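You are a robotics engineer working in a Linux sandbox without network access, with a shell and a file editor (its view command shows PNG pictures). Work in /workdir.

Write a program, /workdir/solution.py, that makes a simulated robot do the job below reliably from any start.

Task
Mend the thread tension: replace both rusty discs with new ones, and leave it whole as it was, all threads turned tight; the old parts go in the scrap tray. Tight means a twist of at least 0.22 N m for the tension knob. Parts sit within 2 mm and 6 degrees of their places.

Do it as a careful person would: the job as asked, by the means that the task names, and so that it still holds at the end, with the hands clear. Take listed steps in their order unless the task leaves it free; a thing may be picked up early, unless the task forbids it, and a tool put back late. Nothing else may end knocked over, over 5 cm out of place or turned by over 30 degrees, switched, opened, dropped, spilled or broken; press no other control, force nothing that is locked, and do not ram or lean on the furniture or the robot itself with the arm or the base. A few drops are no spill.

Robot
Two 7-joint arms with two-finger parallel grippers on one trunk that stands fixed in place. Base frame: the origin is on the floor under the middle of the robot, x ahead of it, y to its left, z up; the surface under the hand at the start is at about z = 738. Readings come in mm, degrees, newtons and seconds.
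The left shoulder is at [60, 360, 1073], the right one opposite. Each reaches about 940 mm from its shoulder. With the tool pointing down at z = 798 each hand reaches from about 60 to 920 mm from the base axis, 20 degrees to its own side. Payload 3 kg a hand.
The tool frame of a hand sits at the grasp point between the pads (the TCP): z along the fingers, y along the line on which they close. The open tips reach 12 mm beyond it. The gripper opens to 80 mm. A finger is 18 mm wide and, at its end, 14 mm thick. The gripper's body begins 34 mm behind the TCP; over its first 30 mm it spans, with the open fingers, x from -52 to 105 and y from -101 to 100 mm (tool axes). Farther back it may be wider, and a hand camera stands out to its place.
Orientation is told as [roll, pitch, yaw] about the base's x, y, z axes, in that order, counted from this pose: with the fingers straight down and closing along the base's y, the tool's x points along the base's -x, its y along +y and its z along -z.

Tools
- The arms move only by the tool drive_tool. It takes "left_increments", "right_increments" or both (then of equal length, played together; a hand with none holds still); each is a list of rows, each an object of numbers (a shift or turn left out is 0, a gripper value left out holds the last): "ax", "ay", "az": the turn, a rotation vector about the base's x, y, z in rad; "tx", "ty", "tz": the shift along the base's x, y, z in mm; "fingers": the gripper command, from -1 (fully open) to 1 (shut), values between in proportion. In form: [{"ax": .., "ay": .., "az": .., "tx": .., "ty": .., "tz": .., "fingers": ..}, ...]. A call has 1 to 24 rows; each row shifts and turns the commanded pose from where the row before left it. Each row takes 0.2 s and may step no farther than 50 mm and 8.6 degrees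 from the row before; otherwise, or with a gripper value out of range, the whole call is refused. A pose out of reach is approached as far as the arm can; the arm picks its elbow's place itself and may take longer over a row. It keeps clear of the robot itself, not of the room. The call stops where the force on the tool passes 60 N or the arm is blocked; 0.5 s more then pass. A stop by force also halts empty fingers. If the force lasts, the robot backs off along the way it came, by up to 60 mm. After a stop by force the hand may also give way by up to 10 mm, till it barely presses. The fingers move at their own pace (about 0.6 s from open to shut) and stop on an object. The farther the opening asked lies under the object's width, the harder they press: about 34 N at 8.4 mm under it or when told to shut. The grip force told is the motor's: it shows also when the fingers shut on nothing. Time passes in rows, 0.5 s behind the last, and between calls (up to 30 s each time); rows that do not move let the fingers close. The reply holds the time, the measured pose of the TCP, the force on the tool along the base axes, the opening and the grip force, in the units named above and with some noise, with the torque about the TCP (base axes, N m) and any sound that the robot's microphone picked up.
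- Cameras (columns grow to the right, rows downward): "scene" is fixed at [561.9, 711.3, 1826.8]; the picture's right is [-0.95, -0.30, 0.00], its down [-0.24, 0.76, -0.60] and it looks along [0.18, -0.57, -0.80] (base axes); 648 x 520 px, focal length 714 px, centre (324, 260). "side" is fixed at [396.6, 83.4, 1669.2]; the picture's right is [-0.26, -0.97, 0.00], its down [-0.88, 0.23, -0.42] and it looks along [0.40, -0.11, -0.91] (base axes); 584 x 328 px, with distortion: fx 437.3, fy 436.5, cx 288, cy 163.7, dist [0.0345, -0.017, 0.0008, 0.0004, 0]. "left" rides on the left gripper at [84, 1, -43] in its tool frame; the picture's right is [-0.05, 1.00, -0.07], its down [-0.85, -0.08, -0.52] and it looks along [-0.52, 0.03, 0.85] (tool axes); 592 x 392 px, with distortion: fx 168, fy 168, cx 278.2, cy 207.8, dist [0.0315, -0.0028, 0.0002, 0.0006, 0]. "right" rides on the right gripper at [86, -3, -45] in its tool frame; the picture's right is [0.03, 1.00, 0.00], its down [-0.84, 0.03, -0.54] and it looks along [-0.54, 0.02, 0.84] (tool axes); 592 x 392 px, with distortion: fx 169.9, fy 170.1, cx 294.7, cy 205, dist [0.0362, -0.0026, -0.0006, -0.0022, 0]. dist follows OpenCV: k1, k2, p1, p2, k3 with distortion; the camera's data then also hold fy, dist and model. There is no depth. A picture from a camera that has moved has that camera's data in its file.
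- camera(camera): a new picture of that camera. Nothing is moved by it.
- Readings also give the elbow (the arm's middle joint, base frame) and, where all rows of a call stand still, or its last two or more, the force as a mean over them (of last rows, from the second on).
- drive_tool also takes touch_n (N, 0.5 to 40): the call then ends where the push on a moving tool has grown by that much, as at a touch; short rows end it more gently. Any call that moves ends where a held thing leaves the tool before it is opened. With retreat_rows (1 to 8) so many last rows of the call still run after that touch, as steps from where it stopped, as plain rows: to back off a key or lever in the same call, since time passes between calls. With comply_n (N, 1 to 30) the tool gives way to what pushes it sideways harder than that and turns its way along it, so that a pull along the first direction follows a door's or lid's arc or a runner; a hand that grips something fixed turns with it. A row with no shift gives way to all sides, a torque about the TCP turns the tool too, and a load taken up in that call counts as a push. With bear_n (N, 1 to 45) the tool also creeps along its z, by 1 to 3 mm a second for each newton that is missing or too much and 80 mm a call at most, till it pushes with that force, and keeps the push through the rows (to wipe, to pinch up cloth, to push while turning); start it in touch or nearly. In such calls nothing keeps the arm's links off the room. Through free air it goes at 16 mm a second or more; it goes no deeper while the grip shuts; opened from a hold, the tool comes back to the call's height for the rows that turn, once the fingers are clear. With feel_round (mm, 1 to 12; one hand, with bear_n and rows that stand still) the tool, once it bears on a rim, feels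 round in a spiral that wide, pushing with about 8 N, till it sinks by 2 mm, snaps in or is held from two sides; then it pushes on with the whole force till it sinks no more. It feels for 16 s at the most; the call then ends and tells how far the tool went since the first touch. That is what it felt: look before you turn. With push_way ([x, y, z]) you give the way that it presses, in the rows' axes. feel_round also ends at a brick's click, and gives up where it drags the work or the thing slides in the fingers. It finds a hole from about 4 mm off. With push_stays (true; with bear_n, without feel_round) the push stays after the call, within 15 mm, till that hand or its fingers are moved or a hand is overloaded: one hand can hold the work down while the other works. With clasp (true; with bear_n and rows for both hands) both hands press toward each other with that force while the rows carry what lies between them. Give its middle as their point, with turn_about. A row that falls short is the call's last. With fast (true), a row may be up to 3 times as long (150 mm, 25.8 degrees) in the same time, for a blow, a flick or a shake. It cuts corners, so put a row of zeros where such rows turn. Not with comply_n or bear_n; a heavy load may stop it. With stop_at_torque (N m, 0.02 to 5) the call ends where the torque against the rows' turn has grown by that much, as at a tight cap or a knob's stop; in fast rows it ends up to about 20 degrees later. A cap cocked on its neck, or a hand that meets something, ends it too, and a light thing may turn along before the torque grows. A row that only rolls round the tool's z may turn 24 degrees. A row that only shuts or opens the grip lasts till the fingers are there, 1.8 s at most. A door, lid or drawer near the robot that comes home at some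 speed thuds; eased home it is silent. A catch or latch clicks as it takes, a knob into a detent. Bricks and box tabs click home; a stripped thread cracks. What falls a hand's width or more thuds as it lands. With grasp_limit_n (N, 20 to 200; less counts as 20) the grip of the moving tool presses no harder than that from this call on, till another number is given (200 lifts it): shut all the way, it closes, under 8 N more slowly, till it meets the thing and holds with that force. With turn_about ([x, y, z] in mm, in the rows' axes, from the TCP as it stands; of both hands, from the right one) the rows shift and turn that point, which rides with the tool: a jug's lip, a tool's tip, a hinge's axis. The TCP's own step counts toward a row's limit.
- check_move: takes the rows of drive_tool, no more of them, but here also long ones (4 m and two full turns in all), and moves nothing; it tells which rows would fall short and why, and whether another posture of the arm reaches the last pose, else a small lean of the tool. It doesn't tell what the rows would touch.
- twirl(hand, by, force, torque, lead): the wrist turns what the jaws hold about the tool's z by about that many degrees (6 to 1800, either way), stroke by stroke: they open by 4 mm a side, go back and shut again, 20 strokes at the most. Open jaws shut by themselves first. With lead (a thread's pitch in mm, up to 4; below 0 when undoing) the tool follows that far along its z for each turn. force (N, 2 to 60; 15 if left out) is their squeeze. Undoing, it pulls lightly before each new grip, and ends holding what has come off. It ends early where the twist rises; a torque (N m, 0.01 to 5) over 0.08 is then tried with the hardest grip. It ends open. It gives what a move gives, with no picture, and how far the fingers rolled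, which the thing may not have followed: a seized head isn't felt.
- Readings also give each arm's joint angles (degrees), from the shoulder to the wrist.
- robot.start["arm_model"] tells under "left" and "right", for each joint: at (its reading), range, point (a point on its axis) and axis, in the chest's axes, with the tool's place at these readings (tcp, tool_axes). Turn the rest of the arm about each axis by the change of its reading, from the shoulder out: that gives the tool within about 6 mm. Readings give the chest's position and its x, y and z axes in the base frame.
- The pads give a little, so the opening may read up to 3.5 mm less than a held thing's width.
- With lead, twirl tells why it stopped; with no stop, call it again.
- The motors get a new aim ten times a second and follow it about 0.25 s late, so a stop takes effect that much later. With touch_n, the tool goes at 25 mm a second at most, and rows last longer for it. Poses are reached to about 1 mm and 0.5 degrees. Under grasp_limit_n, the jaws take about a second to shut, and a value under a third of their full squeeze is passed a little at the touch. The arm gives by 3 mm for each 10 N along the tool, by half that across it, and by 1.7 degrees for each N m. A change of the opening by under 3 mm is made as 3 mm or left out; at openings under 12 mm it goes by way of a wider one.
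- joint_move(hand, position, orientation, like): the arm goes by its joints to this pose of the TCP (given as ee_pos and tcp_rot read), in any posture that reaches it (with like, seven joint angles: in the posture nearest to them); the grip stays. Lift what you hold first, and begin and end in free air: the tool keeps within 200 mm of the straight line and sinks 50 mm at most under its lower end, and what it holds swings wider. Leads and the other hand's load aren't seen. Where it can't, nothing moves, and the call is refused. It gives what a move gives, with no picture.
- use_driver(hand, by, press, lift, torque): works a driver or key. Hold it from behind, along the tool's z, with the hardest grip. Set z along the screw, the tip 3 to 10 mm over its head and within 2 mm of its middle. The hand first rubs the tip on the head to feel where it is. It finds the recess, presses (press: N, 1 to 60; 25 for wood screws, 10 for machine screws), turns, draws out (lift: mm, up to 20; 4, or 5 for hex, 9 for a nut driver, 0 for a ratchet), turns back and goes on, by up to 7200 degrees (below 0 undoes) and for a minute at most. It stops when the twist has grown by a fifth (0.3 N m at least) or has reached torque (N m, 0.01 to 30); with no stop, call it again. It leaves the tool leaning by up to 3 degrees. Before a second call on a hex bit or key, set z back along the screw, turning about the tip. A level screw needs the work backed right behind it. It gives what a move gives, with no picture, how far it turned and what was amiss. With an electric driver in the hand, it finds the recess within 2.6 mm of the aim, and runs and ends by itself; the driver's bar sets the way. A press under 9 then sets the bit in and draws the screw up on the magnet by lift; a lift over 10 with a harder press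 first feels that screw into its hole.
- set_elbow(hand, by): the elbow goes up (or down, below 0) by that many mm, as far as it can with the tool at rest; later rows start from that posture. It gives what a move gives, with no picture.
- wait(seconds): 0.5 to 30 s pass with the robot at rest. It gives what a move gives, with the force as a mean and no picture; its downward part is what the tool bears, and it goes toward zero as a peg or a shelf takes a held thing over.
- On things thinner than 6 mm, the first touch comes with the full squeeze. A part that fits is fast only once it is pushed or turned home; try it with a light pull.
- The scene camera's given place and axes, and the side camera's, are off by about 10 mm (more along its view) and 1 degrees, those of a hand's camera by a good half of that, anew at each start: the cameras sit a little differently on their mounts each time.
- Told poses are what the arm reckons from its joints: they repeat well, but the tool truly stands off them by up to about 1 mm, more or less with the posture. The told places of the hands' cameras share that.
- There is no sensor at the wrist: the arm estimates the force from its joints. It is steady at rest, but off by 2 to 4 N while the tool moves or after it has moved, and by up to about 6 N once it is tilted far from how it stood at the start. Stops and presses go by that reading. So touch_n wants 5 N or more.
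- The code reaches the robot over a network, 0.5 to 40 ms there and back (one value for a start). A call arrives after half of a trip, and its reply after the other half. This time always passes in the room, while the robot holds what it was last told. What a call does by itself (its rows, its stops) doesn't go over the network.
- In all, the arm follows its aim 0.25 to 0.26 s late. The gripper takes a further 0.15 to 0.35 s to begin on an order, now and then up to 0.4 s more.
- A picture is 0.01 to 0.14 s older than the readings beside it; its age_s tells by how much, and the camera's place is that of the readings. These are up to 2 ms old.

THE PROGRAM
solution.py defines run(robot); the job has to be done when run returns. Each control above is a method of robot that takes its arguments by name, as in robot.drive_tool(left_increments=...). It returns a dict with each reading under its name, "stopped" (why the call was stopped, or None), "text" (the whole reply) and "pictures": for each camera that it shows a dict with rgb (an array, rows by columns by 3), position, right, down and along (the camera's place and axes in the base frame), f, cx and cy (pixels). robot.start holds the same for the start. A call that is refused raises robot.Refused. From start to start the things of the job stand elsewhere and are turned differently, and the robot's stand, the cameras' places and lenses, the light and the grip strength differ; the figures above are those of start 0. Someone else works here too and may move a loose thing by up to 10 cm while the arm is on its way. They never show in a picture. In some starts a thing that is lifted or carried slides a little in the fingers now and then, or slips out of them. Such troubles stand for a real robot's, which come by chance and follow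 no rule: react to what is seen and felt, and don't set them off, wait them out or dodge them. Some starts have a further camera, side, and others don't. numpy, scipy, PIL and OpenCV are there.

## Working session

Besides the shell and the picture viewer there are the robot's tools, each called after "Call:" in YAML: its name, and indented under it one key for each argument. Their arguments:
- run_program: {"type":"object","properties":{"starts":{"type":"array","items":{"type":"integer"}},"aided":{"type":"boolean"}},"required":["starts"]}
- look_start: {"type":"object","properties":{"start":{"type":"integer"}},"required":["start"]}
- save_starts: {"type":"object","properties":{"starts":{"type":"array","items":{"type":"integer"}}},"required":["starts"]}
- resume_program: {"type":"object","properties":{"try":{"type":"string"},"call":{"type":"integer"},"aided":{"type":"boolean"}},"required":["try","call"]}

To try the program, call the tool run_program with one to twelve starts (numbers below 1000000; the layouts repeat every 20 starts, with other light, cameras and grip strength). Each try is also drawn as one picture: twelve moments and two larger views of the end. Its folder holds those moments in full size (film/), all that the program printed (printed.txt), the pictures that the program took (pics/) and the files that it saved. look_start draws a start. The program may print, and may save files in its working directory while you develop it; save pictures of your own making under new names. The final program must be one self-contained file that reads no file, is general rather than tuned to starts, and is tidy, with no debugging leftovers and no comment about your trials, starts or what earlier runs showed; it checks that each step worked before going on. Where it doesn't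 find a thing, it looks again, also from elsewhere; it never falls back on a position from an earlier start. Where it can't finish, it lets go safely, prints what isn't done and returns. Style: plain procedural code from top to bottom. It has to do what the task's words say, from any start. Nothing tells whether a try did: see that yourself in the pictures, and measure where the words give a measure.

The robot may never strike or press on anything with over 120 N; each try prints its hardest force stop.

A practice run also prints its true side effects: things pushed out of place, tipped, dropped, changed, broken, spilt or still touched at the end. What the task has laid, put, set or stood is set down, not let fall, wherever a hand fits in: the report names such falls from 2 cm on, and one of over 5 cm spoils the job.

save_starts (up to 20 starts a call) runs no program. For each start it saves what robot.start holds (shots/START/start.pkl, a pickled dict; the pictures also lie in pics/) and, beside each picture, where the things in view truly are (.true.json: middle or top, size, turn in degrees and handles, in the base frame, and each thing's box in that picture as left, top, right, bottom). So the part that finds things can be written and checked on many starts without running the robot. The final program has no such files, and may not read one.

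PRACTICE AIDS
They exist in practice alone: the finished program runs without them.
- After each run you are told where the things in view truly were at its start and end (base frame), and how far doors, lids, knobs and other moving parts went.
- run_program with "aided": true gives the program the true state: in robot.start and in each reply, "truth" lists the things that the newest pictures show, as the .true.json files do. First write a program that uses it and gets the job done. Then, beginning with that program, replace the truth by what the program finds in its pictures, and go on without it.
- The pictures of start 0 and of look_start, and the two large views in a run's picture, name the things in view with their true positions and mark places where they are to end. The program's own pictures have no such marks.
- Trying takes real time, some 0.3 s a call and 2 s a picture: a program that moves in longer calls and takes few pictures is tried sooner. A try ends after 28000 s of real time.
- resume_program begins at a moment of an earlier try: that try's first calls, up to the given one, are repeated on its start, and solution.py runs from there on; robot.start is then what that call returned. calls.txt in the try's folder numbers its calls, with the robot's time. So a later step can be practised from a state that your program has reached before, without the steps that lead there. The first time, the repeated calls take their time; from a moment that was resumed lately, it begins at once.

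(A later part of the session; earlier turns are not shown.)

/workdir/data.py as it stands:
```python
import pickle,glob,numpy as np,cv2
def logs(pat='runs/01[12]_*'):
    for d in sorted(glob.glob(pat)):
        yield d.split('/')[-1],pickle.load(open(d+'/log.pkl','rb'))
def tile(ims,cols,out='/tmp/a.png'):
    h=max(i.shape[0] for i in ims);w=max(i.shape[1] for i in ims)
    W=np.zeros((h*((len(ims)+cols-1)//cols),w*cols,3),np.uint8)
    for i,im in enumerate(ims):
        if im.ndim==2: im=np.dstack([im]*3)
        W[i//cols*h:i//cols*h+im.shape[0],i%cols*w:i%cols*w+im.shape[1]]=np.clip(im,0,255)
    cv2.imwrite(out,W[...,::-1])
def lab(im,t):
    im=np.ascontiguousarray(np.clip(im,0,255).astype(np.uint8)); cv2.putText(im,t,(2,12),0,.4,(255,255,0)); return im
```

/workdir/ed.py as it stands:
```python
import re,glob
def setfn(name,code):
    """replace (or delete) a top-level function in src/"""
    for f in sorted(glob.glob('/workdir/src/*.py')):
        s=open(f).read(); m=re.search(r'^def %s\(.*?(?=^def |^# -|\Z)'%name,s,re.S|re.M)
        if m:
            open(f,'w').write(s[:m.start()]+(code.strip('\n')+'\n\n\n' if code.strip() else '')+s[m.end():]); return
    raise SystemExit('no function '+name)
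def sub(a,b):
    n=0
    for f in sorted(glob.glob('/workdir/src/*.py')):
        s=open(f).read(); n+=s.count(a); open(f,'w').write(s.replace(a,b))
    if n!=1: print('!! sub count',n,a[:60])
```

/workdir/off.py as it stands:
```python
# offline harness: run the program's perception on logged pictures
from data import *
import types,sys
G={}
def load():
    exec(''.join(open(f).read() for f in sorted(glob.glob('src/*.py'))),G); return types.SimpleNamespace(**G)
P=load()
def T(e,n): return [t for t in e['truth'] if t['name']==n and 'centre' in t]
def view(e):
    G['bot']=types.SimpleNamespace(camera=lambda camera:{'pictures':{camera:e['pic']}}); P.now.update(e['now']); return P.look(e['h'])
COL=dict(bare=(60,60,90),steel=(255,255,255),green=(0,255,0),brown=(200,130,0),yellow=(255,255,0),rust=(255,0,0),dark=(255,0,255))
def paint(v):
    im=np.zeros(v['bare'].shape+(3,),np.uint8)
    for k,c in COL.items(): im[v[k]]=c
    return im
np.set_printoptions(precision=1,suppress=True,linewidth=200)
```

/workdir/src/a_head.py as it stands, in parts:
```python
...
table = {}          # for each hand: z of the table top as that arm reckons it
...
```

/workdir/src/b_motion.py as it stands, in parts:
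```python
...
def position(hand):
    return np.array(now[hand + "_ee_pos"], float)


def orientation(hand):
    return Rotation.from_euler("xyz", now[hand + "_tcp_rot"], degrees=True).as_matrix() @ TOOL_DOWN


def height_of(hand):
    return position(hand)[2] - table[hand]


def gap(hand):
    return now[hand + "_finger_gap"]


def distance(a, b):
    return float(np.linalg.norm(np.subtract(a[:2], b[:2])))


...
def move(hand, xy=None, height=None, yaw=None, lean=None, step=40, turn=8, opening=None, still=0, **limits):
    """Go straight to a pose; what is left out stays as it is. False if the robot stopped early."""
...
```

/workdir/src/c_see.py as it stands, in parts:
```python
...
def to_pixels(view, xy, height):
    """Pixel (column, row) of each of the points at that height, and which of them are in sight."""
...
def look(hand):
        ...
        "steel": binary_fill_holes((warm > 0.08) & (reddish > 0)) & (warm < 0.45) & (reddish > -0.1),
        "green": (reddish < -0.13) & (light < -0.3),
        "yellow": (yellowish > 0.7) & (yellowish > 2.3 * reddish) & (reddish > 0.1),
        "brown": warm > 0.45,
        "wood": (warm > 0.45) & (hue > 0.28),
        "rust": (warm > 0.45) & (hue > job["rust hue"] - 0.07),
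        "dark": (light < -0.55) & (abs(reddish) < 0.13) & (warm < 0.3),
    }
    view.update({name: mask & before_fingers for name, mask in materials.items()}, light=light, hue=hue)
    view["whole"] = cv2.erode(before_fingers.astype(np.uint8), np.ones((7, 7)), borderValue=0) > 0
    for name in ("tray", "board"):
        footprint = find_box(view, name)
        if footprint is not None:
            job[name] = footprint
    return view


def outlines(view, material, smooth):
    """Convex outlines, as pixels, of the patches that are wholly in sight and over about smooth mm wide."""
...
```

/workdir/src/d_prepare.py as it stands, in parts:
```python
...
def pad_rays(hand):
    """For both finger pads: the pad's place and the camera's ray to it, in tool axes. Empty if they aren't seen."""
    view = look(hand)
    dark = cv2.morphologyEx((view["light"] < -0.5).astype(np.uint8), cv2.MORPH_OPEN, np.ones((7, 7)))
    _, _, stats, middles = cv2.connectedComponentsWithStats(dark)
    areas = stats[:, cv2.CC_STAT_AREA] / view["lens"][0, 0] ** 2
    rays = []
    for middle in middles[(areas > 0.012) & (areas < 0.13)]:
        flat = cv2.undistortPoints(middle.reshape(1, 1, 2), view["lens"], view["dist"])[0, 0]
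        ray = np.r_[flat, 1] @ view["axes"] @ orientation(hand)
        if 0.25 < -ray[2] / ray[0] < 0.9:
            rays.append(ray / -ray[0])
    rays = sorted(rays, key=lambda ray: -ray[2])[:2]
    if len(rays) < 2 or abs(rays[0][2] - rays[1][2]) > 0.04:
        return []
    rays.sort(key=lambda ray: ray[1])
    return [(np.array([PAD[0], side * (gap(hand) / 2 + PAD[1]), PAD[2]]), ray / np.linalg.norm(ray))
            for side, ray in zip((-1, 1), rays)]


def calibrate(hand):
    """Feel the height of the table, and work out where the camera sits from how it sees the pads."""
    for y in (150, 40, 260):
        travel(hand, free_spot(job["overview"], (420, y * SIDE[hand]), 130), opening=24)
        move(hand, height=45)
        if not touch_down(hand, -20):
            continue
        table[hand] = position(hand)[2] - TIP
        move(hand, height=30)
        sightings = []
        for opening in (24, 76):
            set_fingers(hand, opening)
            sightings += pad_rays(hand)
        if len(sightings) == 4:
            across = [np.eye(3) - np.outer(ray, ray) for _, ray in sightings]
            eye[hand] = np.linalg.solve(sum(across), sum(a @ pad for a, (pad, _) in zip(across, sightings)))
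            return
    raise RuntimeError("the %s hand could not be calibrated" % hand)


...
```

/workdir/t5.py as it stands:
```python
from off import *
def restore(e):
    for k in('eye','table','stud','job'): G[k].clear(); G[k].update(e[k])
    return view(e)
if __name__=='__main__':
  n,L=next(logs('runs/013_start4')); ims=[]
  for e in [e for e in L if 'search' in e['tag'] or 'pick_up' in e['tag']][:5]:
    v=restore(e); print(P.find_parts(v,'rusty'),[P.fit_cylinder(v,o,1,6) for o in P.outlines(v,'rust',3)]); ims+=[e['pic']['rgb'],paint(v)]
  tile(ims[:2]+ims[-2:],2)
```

View /workdir/start0/pics/000_scene.png

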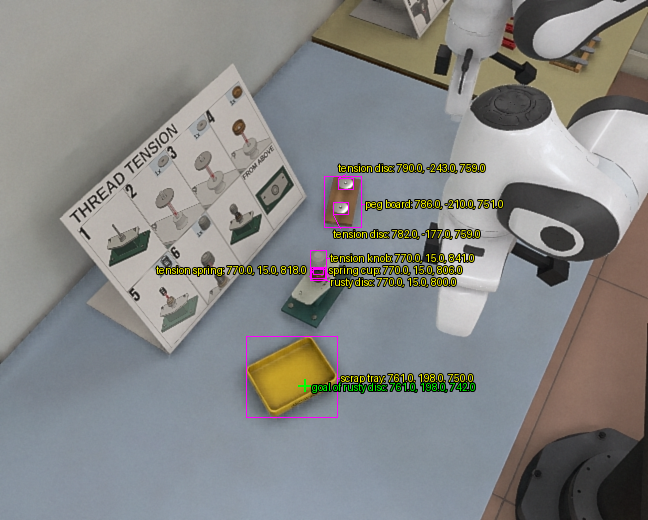

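```bash
cd /workdir && ls runs | tail -40 | tr '\n' ' '; ls shots | tr '\n' ' '; cat > t8.py <<'E'
from t5 import *
for n,L in logs('runs/01[56]_*'):
    o=[]
    for e in L:
        if e['tag'].startswith('pad_rays'):
            v=restore(e); h=e['h']
            dark = cv2.morphologyEx((v["light"] < -0.5).astype(np.uint8), cv2.MORPH_OPEN, np.ones((7, 7)))
            _, _, stats, middles = cv2.connectedComponentsWithStats(dark)
            areas = stats[:, cv2.CC_STAT_AREA] / v["lens"][0, 0] ** 2
            r=[]
            for m,a in zip(middles[1:],areas[1:]):
                flat = cv2.undistortPoints(m.reshape(1, 1, 2), v["lens"], v["dist"])[0, 0]
                ray = np.r_[flat, 1] @ v["axes"] @ P.orientation(h)
                if a>0.005: r.append('%.3f/%.2f'%(a,-ray[2]/ray[0]))
            ok=len(P.pad_rays(h))
            if not ok or not o: o.append(f"{h[0]} g{P.gap(h):.0f} ok{ok} "+' '.join(r))
    print(n,' | '.join(o))
E
python t8.py
```

```text
007_start0 008_start0 009_start0 010_start0 011_start18 012_start1 012_start10 012_start11 012_start12 012_start14 012_start16 012_start19 012_start2 012_start3 012_start5 012_start7 012_start9 013_start0 013_start4 014_start0 015_start20 015_start21 015_start24 015_start26 015_start28 015_start30 015_start31 015_start33 015_start35 015_start37 015_start39 015_start9 016_start22 016_start23 016_start25 016_start27 016_start32 016_start34 016_start36 016_start38 0 1 10 11 12 13 14 15 16 17 18 19 2 20 21 22 23 24 25 26 27 28 29 3 30 31 32 33 34 35 36 37 38 39 4 5 6 7 8 9 015_start20 l g24 ok2 0.042/0.46 0.044/0.46
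015_start21 l g24 ok2 0.035/0.46 0.033/0.46 0.021/0.27
015_start24 l g24 ok2 0.039/0.53 0.042/0.53 0.061/0.19 0.025/0.18 0.005/0.18
015_start26 l g24 ok2 0.036/0.52 0.033/0.53
015_start28 l g24 ok2 0.029/0.68 0.034/0.68
015_start30 l g24 ok2 0.027/0.55 0.116/0.41 0.024/0.55 0.036/0.28 0.065/0.26 0.013/0.22
015_start31 l g24 ok2 0.019/0.58 0.021/0.58 0.083/0.40 0.032/0.30 0.037/0.11
015_start33 l g24 ok2 0.033/0.66 0.031/0.66 0.092/0.44 0.067/0.30 0.013/0.27
015_start35 l g24 ok2 0.026/0.55 0.028/0.55 0.071/0.42 0.063/0.29 0.026/0.27 0.022/0.27
015_start37 l g24 ok2 0.058/0.41 0.047/0.42
015_start39 l g24 ok2 0.032/0.54 0.029/0.55 0.058/0.18 0.051/0.22
015_start9 l g24 ok2 0.030/0.49 0.029/0.49 0.020/0.40 0.008/0.33 0.006/0.29 0.010/0.20
016_start22 l g24 ok2 0.040/0.48 0.036/0.48
016_start23 l g24 ok2 0.033/0.56 0.036/0.56 0.179/0.41 0.020/0.27
016_start25 l g23 ok2 0.035/0.56 0.269/0.33 0.036/0.56 | l g76 ok0 0.097/0.40 0.069/0.43 0.052/0.56 0.100/0.26 0.007/0.29 0.010/0.30 | l g76 ok0 0.096/0.40 0.069/0.42 0.051/0.56 0.099/0.26 0.007/0.29 0.010/0.30 | r g24 ok0 0.039/0.47 0.140/0.33 0.118/0.36 0.016/0.40 0.029/0.32 0.044/0.26 0.007/0.25 | r g76 ok0 0.054/0.47 0.191/0.33 0.054/0.41 0.016/0.40 0.023/0.32 0.017/0.28 0.039/0.26 0.007/0.25 | r g76 ok0 0.054/0.47 0.090/0.40 0.089/0.36 0.009/0.25 | r g24 ok0 0.039/0.47 0.142/0.33 0.118/0.36 0.014/0.39 0.028/0.32 0.043/0.26 0.008/0.25 | r g76 ok0 0.054/0.47 0.192/0.33 0.068/0.40 0.023/0.33 0.016/0.28 0.039/0.27 0.008/0.26
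016_start27 l g24 ok2 0.031/0.50 0.041/0.50 0.047/0.25 0.036/0.25 | r g76 ok0 0.107/0.40 0.046/0.54 0.196/0.40 0.135/0.22 0.036/0.27 0.010/0.21 0.007/0.20
016_start32 l g24 ok2 0.041/0.47 0.048/0.47 0.180/0.36 0.086/0.25 0.014/0.20
016_start34 
016_start36 l g24 ok2 0.034/0.60 0.030/0.60 0.005/0.26
016_start38 l g24 ok2 0.037/0.51 0.036/0.52 0.070/0.31 0.033/0.25 0.015/0.31
```

```bash
cd /workdir && cat > t8.py <<'E'
from t5 import *
ims=[]
for n,L in logs('runs/016_start2[57]'):
    for e in L:
        if e['tag'].startswith('pad_rays'):
            v=restore(e); h=e['h']
            if not P.pad_rays(h):
                ims+=[e['pic']['rgb'][200:],np.dstack([(v['light']<t)*255 for t in(-0.5,-0.8,-1.1)])[200:]]
tile(ims[:2]+ims[4:8]+ims[-2:],2)
E
python t8.py
```

```text
(no output)
```

View /tmp/a.png

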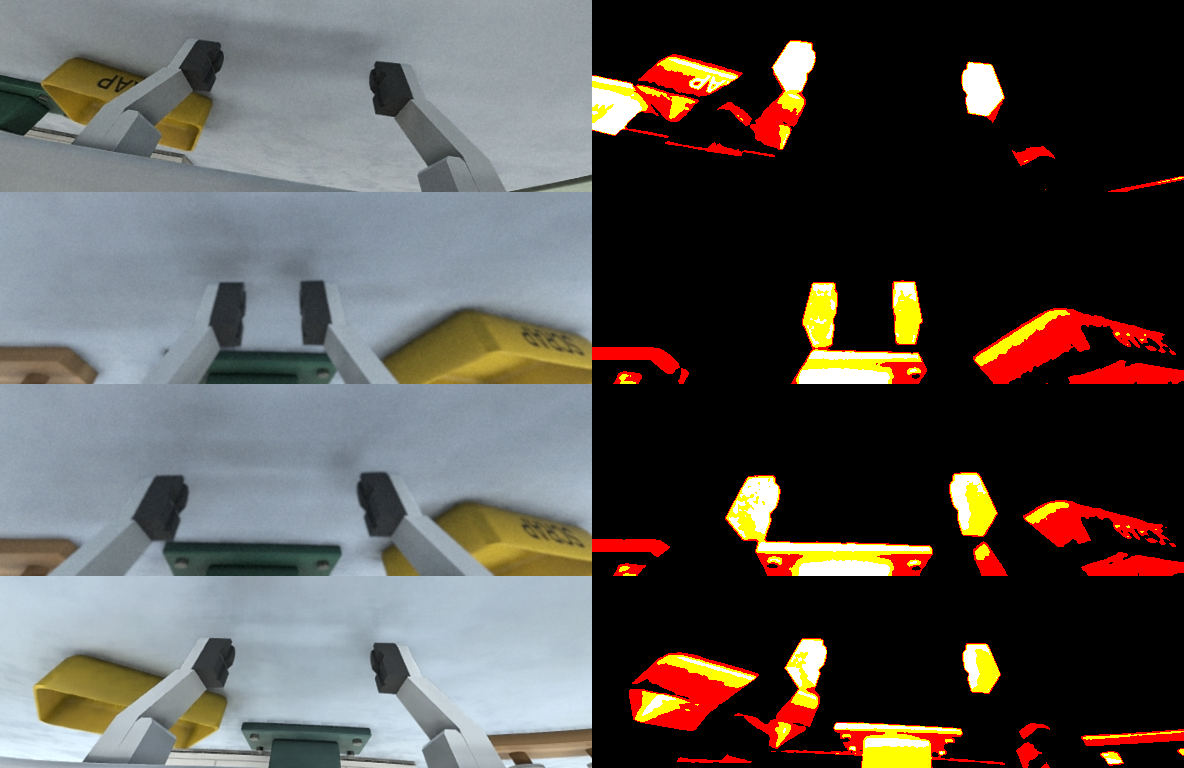

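```bash
cd /workdir && python - <<'E'
from ed import *
sub('''light=light, hue=hue)''','''light=light, hue=hue, warm=warm)''')
sub('''    dark = cv2.morphologyEx((view["light"] < -0.5).astype(np.uint8), cv2.MORPH_OPEN, np.ones((7, 7)))
''','''    dark = (view["light"] < -0.5) & ~view["green"] & ~view["brown"]
    dark = cv2.morphologyEx(dark.astype(np.uint8), cv2.MORPH_OPEN, np.ones((7, 7)))
''')
sub('''        move(hand, height=30)
        sightings''','''        move(hand, height=24)
        sightings''')
E
cat > t8.py <<'E'
from t5 import *
import collections
bad=0
R=collections.defaultdict(list)
for n,L in logs('runs/01[3456]_*'):
    for e in L:
        v=restore(e); h=e['h']
        if e['tag'].startswith('pad_rays'):
            if not P.pad_rays(h): print('pad fail',n,h)
            continue
        for o in P.outlines(v,'brown',3):
            m=np.zeros(v['brown'].shape,np.uint8); cv2.fillConvexPoly(m,o,1); m=(m>0)&v['brown']
            names=[]
            for t in e['truth']:
                if 'centre' not in t: continue
                c=np.array(t['centre'],float); px,ok=P.to_pixels(v,c[None,:2],c[2]-P.table[h])
                if ok[0] and cv2.pointPolygonTest(o,(float(px[0,0]),float(px[0,1])),True)>-2: names.append(t['name'])
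            s=set(names)
            k='tray' if 'scrap tray' in s else 'board' if 'peg board' in s else 'stack' if {'rusty disc','spring cup'}<=s else 'rust' if 'rusty disc' in s else 'cup' if 'spring cup' in s else 'other'
            R[k].append((n,h,np.median(v['warm'][m]),np.median(v['hue'][m]),np.median(v['light'][m]),m.sum()))
pickle.dump(dict(R),open('/tmp/R.pkl','wb'))
np.set_printoptions(precision=2)
for k,r in R.items():
    a=np.array([x[2:] for x in r]); print(k,len(r),*[np.percentile(a[:,i],[0,5,50,95,100]) for i in range(3)])
keys=sorted({x[:2] for x in R['tray']})
for key in keys:
    print(key[0][4:],key[1][0],*['%s %.2f/%.2f/%.2f'%(k,*np.median([x[2:5] for x in R[k] if x[:2]==key],0)) for k in('tray','board','cup','rust','stack') if any(x[:2]==key for x in R[k])],sep='  ')
E
python t8.py
```

```text
Traceback (most recent call last):
  File "/workdir/t8.py", line 7, in <module>
    v=restore(e); h=e['h']
  File "/workdir/t5.py", line 4, in restore
    return view(e)
  File "/workdir/off.py", line 10, in view
    G['bot']=types.SimpleNamespace(camera=lambda camera:{'pictures':{camera:e['pic']}}); P.now.update(e['now']); return P.look(e['h'])
                                                                                                                        ~~~~~~^^^^^^^^
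  File "<string>", line 224, in look
KeyError: 'rust hue'
```

```bash
cd /workdir && sed -i "s/    return view(e)/    G['job'].setdefault('rust hue',0.55); return view(e)/" t5.py && python t8.py
```

```text
pad fail 013_start0 leftTraceback (most recent call last):
  File "/workdir/t8.py", line 5, in <module>
    for n,L in logs('runs/01[3456]_*'):
               ~~~~^^^^^^^^^^^^^^^^^^^
  File "/workdir/data.py", line 4, in logs
    yield d.split('/')[-1],pickle.load(open(d+'/log.pkl','rb'))
                                       ~~~~^^^^^^^^^^^^^^^^^^^
FileNotFoundError: [Errno 2] No such file or directory: 'runs/014_start0/log.pkl'
```

```bash
cd /workdir && sed -i "s/01\[3456\]/01[56]/" t8.py && python t8.py
```

```text
Traceback (most recent call last):
  File "/workdir/t8.py", line 7, in <module>
    v=restore(e); h=e['h']
  File "/workdir/t5.py", line 4, in restore
    G['job'].setdefault('rust hue',0.55); return view(e)
                                                 ~~~~^^^
  File "/workdir/off.py", line 10, in view
    G['bot']=types.SimpleNamespace(camera=lambda camera:{'pictures':{camera:e['pic']}}); P.now.update(e['now']); return P.look(e['h'])
                                                                                                                        ~~~~~~^^^^^^^^
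  File "<string>", line 207, in look
KeyError: 'scene'
```

```bash
cd /workdir && sed -i "s/yield d.split('\/')\[-1\],pickle.load(open(d+'\/log.pkl','rb'))/yield d.split('\/')[-1],[e for e in pickle.load(open(d+'\/log.pkl','rb')) if e['h'] in('left','right')]/" data.py && python t8.py
```

```text
pad fail 016_start25 left
pad fail 016_start25 left
pad fail 016_start25 right
pad fail 016_start25 right
pad fail 016_start25 right
pad fail 016_start25 right
pad fail 016_start25 right
pad fail 016_start27 right
other 55 [0.45 0.45 0.62 0.99 1.73] [0.17 0.29 0.44 0.54 0.56] [-1.41 -1.2  -0.58 -0.26 -0.01]
rust 41 [0.71 0.76 0.87 1.   1.13] [0.43 0.48 0.61 0.67 0.74] [-1.14 -1.04 -0.77 -0.63 -0.6 ]
board 138 [0.58 0.65 0.74 0.9  0.93] [0.38 0.39 0.43 0.51 0.54] [-0.8  -0.68 -0.53 -0.34 -0.25]
stack 33 [0.71 0.74 0.84 0.99 1.02] [0.4  0.4  0.46 0.54 0.56] [-1.15 -1.08 -0.92 -0.75 -0.72]
tray 60 [1.13 1.13 1.39 1.77 1.85] [0.17 0.18 0.22 0.26 0.26] [-0.89 -0.78 -0.47 -0.33 -0.13]
cup 80 [0.59 0.67 0.85 1.07 1.2 ] [0.28 0.32 0.36 0.42 0.46] [-1.6  -1.24 -0.92 -0.7  -0.1 ]
start20  l  tray 1.43/0.22/-0.59  cup 0.70/0.42/-0.91  rust 0.93/0.67/-0.83  stack 0.89/0.50/-0.97
start21  l  tray 1.63/0.18/-0.56  cup 0.77/0.37/-0.72  rust 0.91/0.66/-0.64  stack 0.84/0.49/-0.75
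start21  r  tray 1.85/0.17/-0.55  board 0.82/0.40/-0.46  stack 0.83/0.46/-0.80
start24  l  tray 1.39/0.22/-0.47
start24  r  tray 1.44/0.25/-0.13  board 0.77/0.49/-0.43  cup 0.82/0.40/-0.78  rust 0.91/0.68/-0.72  stack 0.88/0.50/-0.83
start26  l  tray 1.39/0.21/-0.49  board 0.73/0.41/-0.75  cup 0.90/0.33/-0.97  rust 0.97/0.56/-0.97  stack 0.85/0.44/-1.05
start28  l  tray 1.78/0.18/-0.73  board 0.89/0.42/-0.67  cup 0.91/0.37/-1.03  rust 0.96/0.56/-1.02  stack 0.98/0.48/-1.03
start30  l  tray 1.45/0.19/-0.51  board 0.68/0.47/-0.54  rust 0.83/0.62/-0.75  stack 0.75/0.43/-0.99
start30  r  tray 1.38/0.20/-0.52  board 0.72/0.49/-0.52  stack 0.74/0.44/-0.95
start31  l  tray 1.27/0.22/-0.41  board 0.70/0.44/-0.51  cup 0.74/0.34/-0.80  rust 0.87/0.57/-0.80  stack 0.82/0.40/-0.90
start33  l  tray 1.32/0.22/-0.42  board 0.80/0.44/-0.56  rust 0.77/0.47/-0.88
start33  r  tray 1.42/0.20/-0.30  board 0.87/0.42/-0.38  cup 0.82/0.40/-0.72  rust 0.91/0.59/-0.62  stack 0.88/0.47/-0.76
start35  l  tray 1.37/0.26/-0.33  stack 0.75/0.45/-0.78
start37  r  tray 1.55/0.20/-0.36  board 0.72/0.49/-0.30  cup 0.69/0.40/-0.77  rust 0.86/0.63/-0.64  stack 0.82/0.47/-0.72
start39  l  tray 1.40/0.20/-0.53  board 0.59/0.46/-0.59
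start39  r  tray 1.39/0.21/-0.33  board 0.67/0.46/-0.48  cup 0.74/0.41/-0.81  rust 0.85/0.66/-0.74  stack 0.76/0.53/-0.81
start9  l  tray 1.47/0.21/-0.36  board 0.85/0.46/-0.40  cup 0.91/0.38/-0.83  rust 0.92/0.74/-0.67  stack 0.88/0.51/-0.81
start22  l  tray 1.44/0.19/-0.65  board 0.65/0.43/-0.59  cup 1.00/0.32/-0.91  rust 0.95/0.57/-0.87  stack 0.81/0.42/-0.99
start23  l  tray 1.74/0.20/-0.71  board 0.72/0.54/-0.48  cup 1.07/0.37/-0.81  rust 0.92/0.55/-0.97  stack 0.94/0.51/-0.96
start23  r  tray 1.37/0.22/-0.70  board 0.72/0.53/-0.57  cup 0.82/0.42/-0.85
start25  l  tray 1.39/0.18/-0.58  board 0.62/0.43/-0.63  stack 0.75/0.44/-1.11
start27  l  tray 1.18/0.21/-0.58  board 0.66/0.48/-0.62  stack 0.78/0.47/-1.15
start32  l  tray 1.63/0.21/-0.47  board 0.90/0.39/-0.58  cup 0.70/0.41/-0.97  stack 0.89/0.48/-0.99
start32  r  tray 1.31/0.23/-0.46  board 0.84/0.40/-0.50  cup 0.74/0.41/-0.97  rust 0.95/0.64/-0.70  stack 0.90/0.48/-0.82
start36  l  tray 1.14/0.26/-0.42  board 0.80/0.43/-0.53  rust 0.86/0.62/-0.77  stack 0.82/0.44/-0.91
start38  l  tray 1.58/0.18/-0.64  board 0.71/0.41/-0.70  cup 0.69/0.33/-1.09  stack 0.88/0.43/-1.06
start38  r  tray 1.66/0.17/-0.78  board 0.79/0.40/-0.61  cup 0.75/0.34/-1.05  rust 1.13/0.53/-0.84  stack 1.01/0.40/-0.97
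```

```bash
cd /workdir && cat dev_gen.py; cat > t9.py <<'E'
from t5 import *
ims=[]
for n,L in logs('runs/016_*'):
    E=[e for e in L if e['tag']=='']
    print(n,len(E))
    if E:
        seen={}
        for e in E:
            for t in e['truth']:
                if 'centre' in t and t['name'] not in('leaflet',): seen[(t['name'],tuple(np.round(t['centre'],-1)))]=t
        for t in seen.values(): print('   ',t['name'],np.array(t['centre'])-[0,0,e['table'][e['h']]],t.get('tilt'),t.get('turn'))
        ims+=[lab(e['pic']['rgb'][:300],n) for e in E[:2]]
tile(ims,2)
E
python t9.py
```

```text
def mend():
    job["overview"] = survey()
    for hand in HANDS: calibrate(hand)
    hand = find_tension(); take_apart(hand)
    job["last place"]["disc"] = job["board"].mean(0); p=search('disc'); h=nearest_hand(p['xy']); l=least_lean(h,p['xy'],30)
    pick_up(h,'disc',p,l); carry(h,'disc',stud[h],lean=min(25,max(l,least_lean(h,stud[h],100)))); seen={}
    x,y=job['base'].mean(0)
    for xy,z in (((x-120,y),240),((400,150),260),((400,-150),260)):
        h=nearest_hand(xy); travel(h,xy,height=z,opening=60); look(h)
        for t in _truth:
            if 'centre' in t and t['name'][:3] in('ten','spr','rus'): seen[str(t['centre'])]=t
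    bot.camera('scene')
    for t in seen.values():
        c=np.array(t['centre']); h=nearest_hand(c); _t('* LANDED',t['name'],c[:2]-stud[h],round(t['foot_top_z'][0]-table[h]),t['tilt'])
        if c[2]>700 and least_lean(h,c,100)<14 and c[0]<x+60:
            for yaw in (0,50):
                if t['name'][-4:]=='disc' and yaw: continue
                travel(h,c,yaw=yaw,opening=44); move(h,height=70 if distance(c,stud[h])>140 else 130,still=1); look(h)
016_start22 12
    tension disc [ 789.  -115.    20.5] 0 None
    tension disc [ 760.  -138.    10.5] 180 None
    spring cup [603.  101.    3.5] 0 None
    tension spring [670.   55.    8.5] 90 None
    tension knob [527.  197.   10.5] 180 None
    rusty disc [714.  202.    3.5] 171 None
    rusty disc [736.  194.    1.5] 180 None
    scrap tray [683.  276.   11.5] 0 None
    peg board [ 780.  -148.    12.5] 0 None
016_start23 13
    tension disc [705.  -98.    1.7] 0 None
    tension disc [ 747.  -215.    22.7] 0 None
    spring cup [558.   59.    3.7] 0 None
    tension spring [598.   15.    9.7] 90 None
    tension knob [671.   37.   15.7] 90 None
    rusty disc [618.  170.    5.7] 0 None
    rusty disc [571.  242.    5.7] 0 None
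    scrap tray [590.  204.   10.7] 0 None
    peg board [ 722.  -189.    13.7] 0 None
016_start25 0
016_start27 3
016_start32 13
    tension disc [ 619.  -181.     1.8] 0 None
    tension disc [ 610.  -338.    21.8] 0 None
    spring cup [539.  -76.    3.8] 0 None
    tension spring [539.  -76.   16.8] 0 None
    tension knob [594.  -75.   10.8] 0 None
    rusty disc [626.   65.   28.8] 0 None
    scrap tray [610.  116.   11.8] 0 None
    peg board [ 596.  -306.    13.8] 0 None
016_start34 0
016_start36 0
016_start38 13
    tension disc [ 618.  -170.     1.7] 0 None
    tension disc [ 613.  -292.    23.7] 0 None
    spring cup [562.  -66.    4.7] 0 None
    tension spring [562.  -66.   17.7] 0 None
    tension knob [377.  -88.   16.7] 90 None
    rusty disc [651.  127.    8.7] 170 None
    rusty disc [662.  150.    5.7] 180 None
    peg board [ 598.  -258.    14.7] 0 None
    scrap tray [634.  147.   11.7] 0 None
```

View /tmp/a.png

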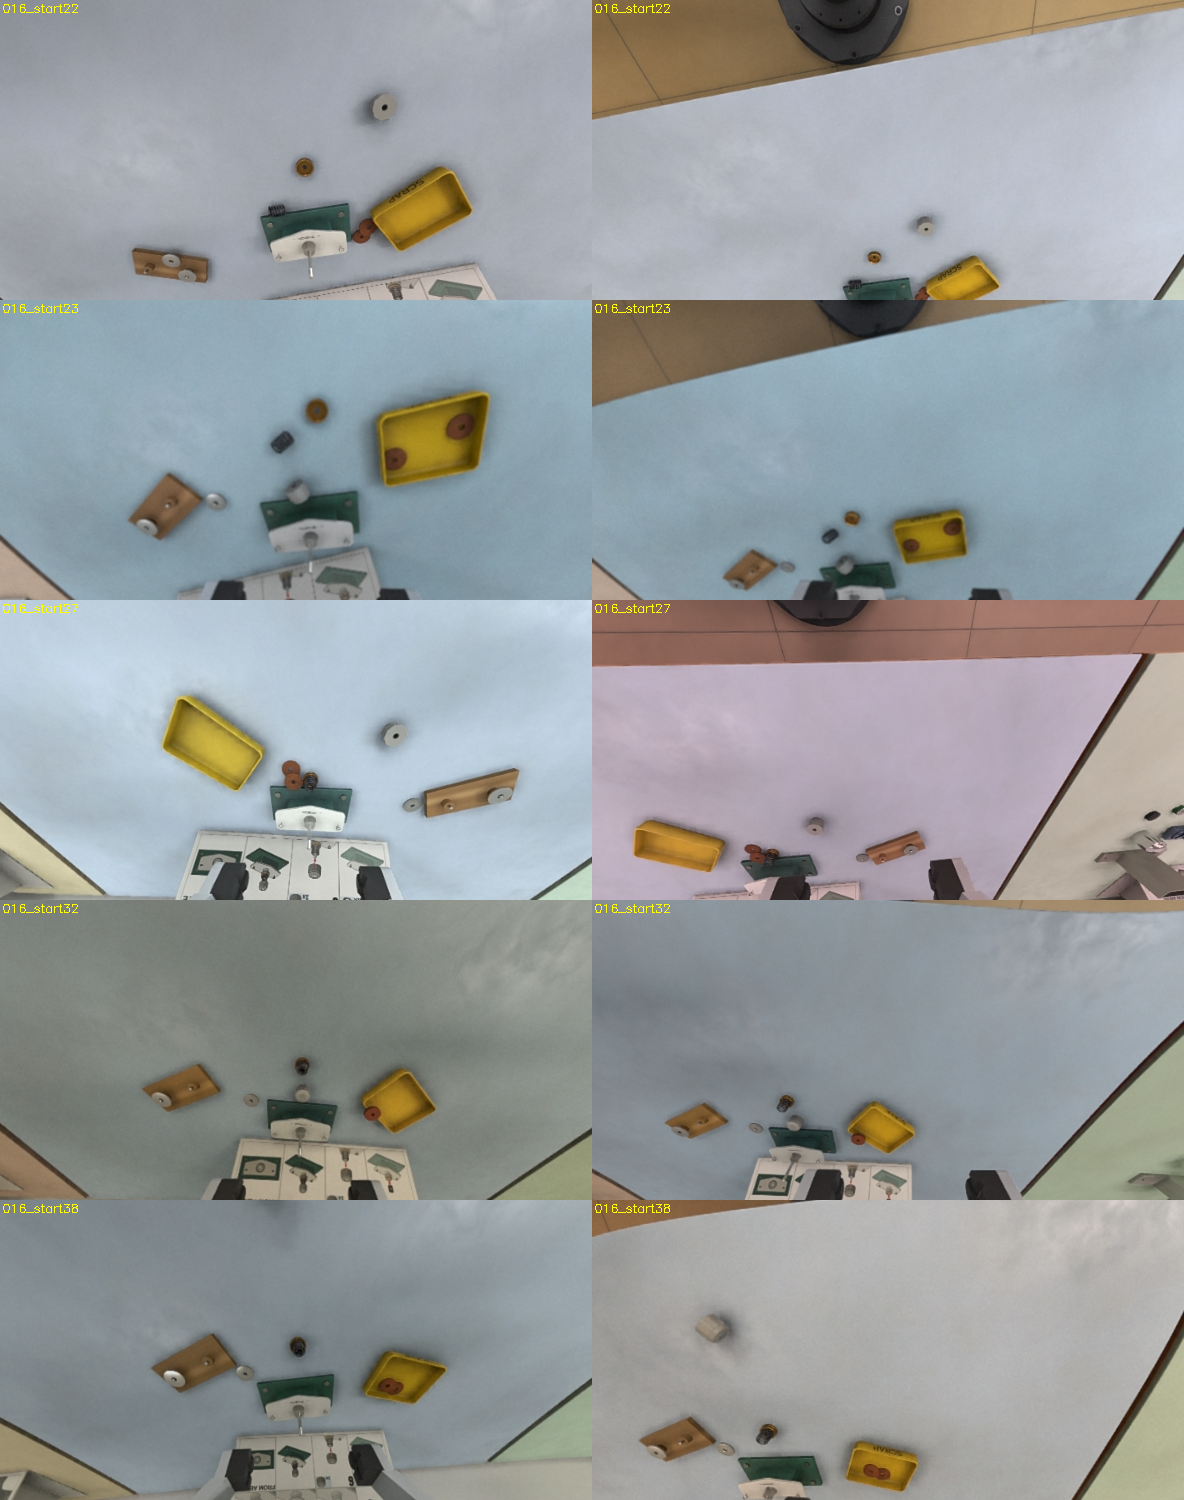

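```bash
cd /workdir && cat > t9.py <<'E'
from t5 import *
ims=[]
for n,L in logs('runs/016_*'):
    for e in [e for e in L if e['tag']=='']:
        v=restore(e); h=e['h']
        if P.height_of(h)>200: continue
        for t in e['truth']:
            if t['name'] in('tension knob','tension spring') and 'centre' in t and P.distance(t['centre'],P.position(h))<10:
                c=np.array(t['centre'],float); px,ok=P.to_pixels(v,c[None,:2],c[2]-P.table[h]); u,w=px[0]; r=int(35*170/v['place'][2])
                cut=lambda im:cv2.resize(im[w-r:w+r,u-r:u+r],(140,140),interpolation=cv2.INTER_CUBIC)
                ims+=[lab(cut(e['pic']['rgb']),n[9:]+' %d'%t['tilt']),cut(paint(v))]
tile(ims,8)
E
python t9.py
```

```text
(no output)
```

View /tmp/a.png

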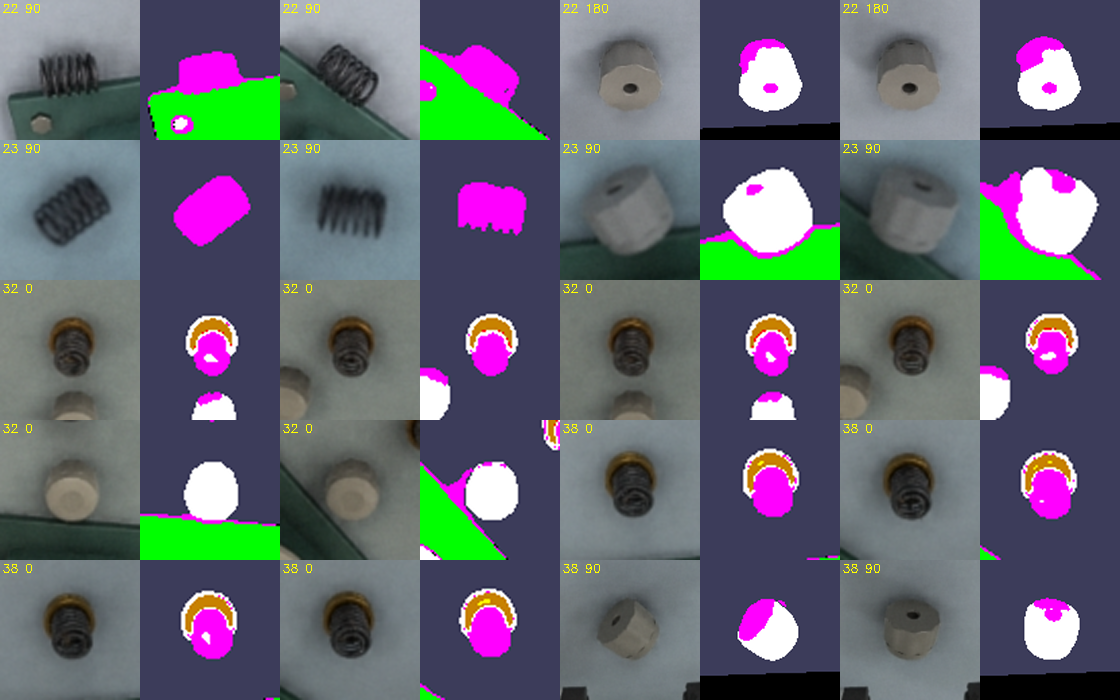

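```bash
cd /workdir && python - <<'E'
import glob,re
for f in sorted(glob.glob('runs/015*/trace.txt')):
    p=[float(x) for x in re.findall(r'\* probe \(\w+\) -> ([\d.]+)',open(f).read())]
    print(f[9:17],' '.join('%.1f'%(x/p[0]*113.7) for x in p[1:]),'s=%.3f'%(p[0]/113.7))
E
cat t7.py; python - <<'E'
import sys; sys.path.insert(0,'/workdir')
from t5 import *
ims=[]
for n,L in list(logs('runs/015_start2[04]'))+list(logs('runs/016_start36')):
    E=[e for e in L if e['tag'].startswith('take_apart')]
    ims+=[cv2.resize(E[-1]['pic']['rgb'][100:330,150:450],None,fx=1.3,fy=1.3)]
tile(ims,3)
E
```

```text
start20/ 91.7 63.4 56.0 59.7 63.4 91.3 118.5 s=1.001
start21/ 90.6 62.9 55.6 59.5 63.0 90.8 117.8 s=1.040
start24/ 90.4 62.8 55.6 59.3 62.9 90.5 118.1 s=1.030
start26/ 91.8 63.7 56.4 60.2 s=1.007
start28/ 92.0 63.6 56.3 59.8 63.8 92.0 119.1 s=1.090
start30/ 90.8 62.9 55.8 59.3 63.0 90.7 117.2 s=1.051
start31/ 92.0 63.9 56.2 59.9 63.8 92.0 119.1 s=1.131
start33/ 91.8 63.9 56.5 60.3 63.8 91.9 119.1 s=1.035
start35/ 90.7 63.0 55.8 59.6 63.0 90.7 117.6 s=0.993
start37/ 91.0 63.1 55.7 59.4 63.3 91.0 117.6 112.7 s=1.117
start39/ 91.1 63.2 55.9 59.7 63.2 91.3 118.5 s=1.026
start9/t 90.8 63.0 55.7 59.4 63.0 90.8 118.6 s=1.045
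from t5 import *
from scipy.optimize import least_squares
import collections
np.set_printoptions(precision=2)
D=[]
SPEC={"knob": ("steel", 13, 0, 19, 1,'tension knob'), "disc": ("steel", 15, 2.5, 3, 0,'tension disc'),"cup": ("brown", 3, 1, 8, -1,'spring cup'),'stack':('brown',3,57,62.5,-1,'rusty disc')}
HUE=collections.defaultdict(dict)
for n,L in logs(sys.argv[1]):
    s=L[-1]['job']['scale']
    for h in P.HANDS:
        S=[];O=[]
        for e in L:
            if e['h']!=h: continue
            if e['tag'].startswith('pad_rays'):
                restore(e); S+=[(sg,P.gap(h),r) for sg,(p,r) in zip((-1,1),P.pad_rays(h))]; told=(e['pic']['position']-P.position(h))@P.orientation(h)
            elif e['tag'].split('<')[0] in('pick_up','find_tension','take_apart','search'):
                v=restore(e); p=P.position(h)
                for k,(m,sm,lo,hi,side,tn) in SPEC.items():
                    for t in T(e,tn)[:1 if k=='stack' else 2]:
                        z=t['foot_top_z'][0]-P.table[h]
                        if P.distance(t['centre'],p)>(80 if 'search' in e['tag'] else 25) or (z>40)!=(k=='stack'): continue
                        seat=19*s if k=='disc' and z>10 else 0
                        for o in P.outlines(v,m,sm):
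                            xy,r,mf=P.fit_cylinder(v,o,seat+lo*s,seat+hi*s,side)
                            if P.distance(xy,t['centre'])<8:
                                zz=seat+s*(hi if side>0 else lo); ray=(np.r_[xy,zz]-v['place'])
                                O.append((k+('_far' if 'search' in e['tag'] else ''),p-[0,0,P.table[h]],P.orientation(h),ray,zz,np.array(t['centre'][:2]),r/s,mf))
                                mk=cv2.fillConvexPoly(np.zeros(v['hue'].shape,np.uint8),o,1)>0
                                if m=='brown' and e['tag'][:4] in('take','pick'): HUE[n[9:]+h][k]=round(float(np.median(v['hue'][mk&v['brown']])),2)
        if len(S)!=4: print(n,h,len(S))
        D.append((n[9:]+h,S[-4:],O,told))
def cam(S,m):
    Q=[np.eye(3)-np.outer(r,r) for _,_,r in S]
    return np.linalg.solve(sum(Q),sum(q@np.array([m[0],sg*(g/2+m[1]),m[2]]) for q,(sg,g,_) in zip(Q,S)))
def err(c,o):
    k,p,R,ray,zz,xy=o[:6]; C=p+R@c; return (C+ray*(zz-C[2])/ray[2])[:2]-xy
K=list(SPEC)
def res(m): return np.concatenate([err(cam(S,m),o)-[m[3+K.index(o[0].split('_')[0])],0] for n,S,O,told in D for o in O]+[(cam(S,m)-told)/6 for n,S,O,told in D]+[m[3:]])
m=least_squares(res,[3,4,2,0,0,0,0],loss='soft_l1').x; print(m)
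E=collections.defaultdict(list)
for n,S,O,told in D:
    for o in O: E[o[0]].append(np.r_[err(cam(S,m),o),o[6:]])
for k,v in E.items(): v=np.array(v); print(k,len(v),'mean',v.mean(0),'sd',v.std(0),'min',v.min(0),'max',v.max(0))
e=np.array([cam(S,m) for n,S,O,told in D]); print(e.min(0),e.max(0)); print(dict(HUE))
```

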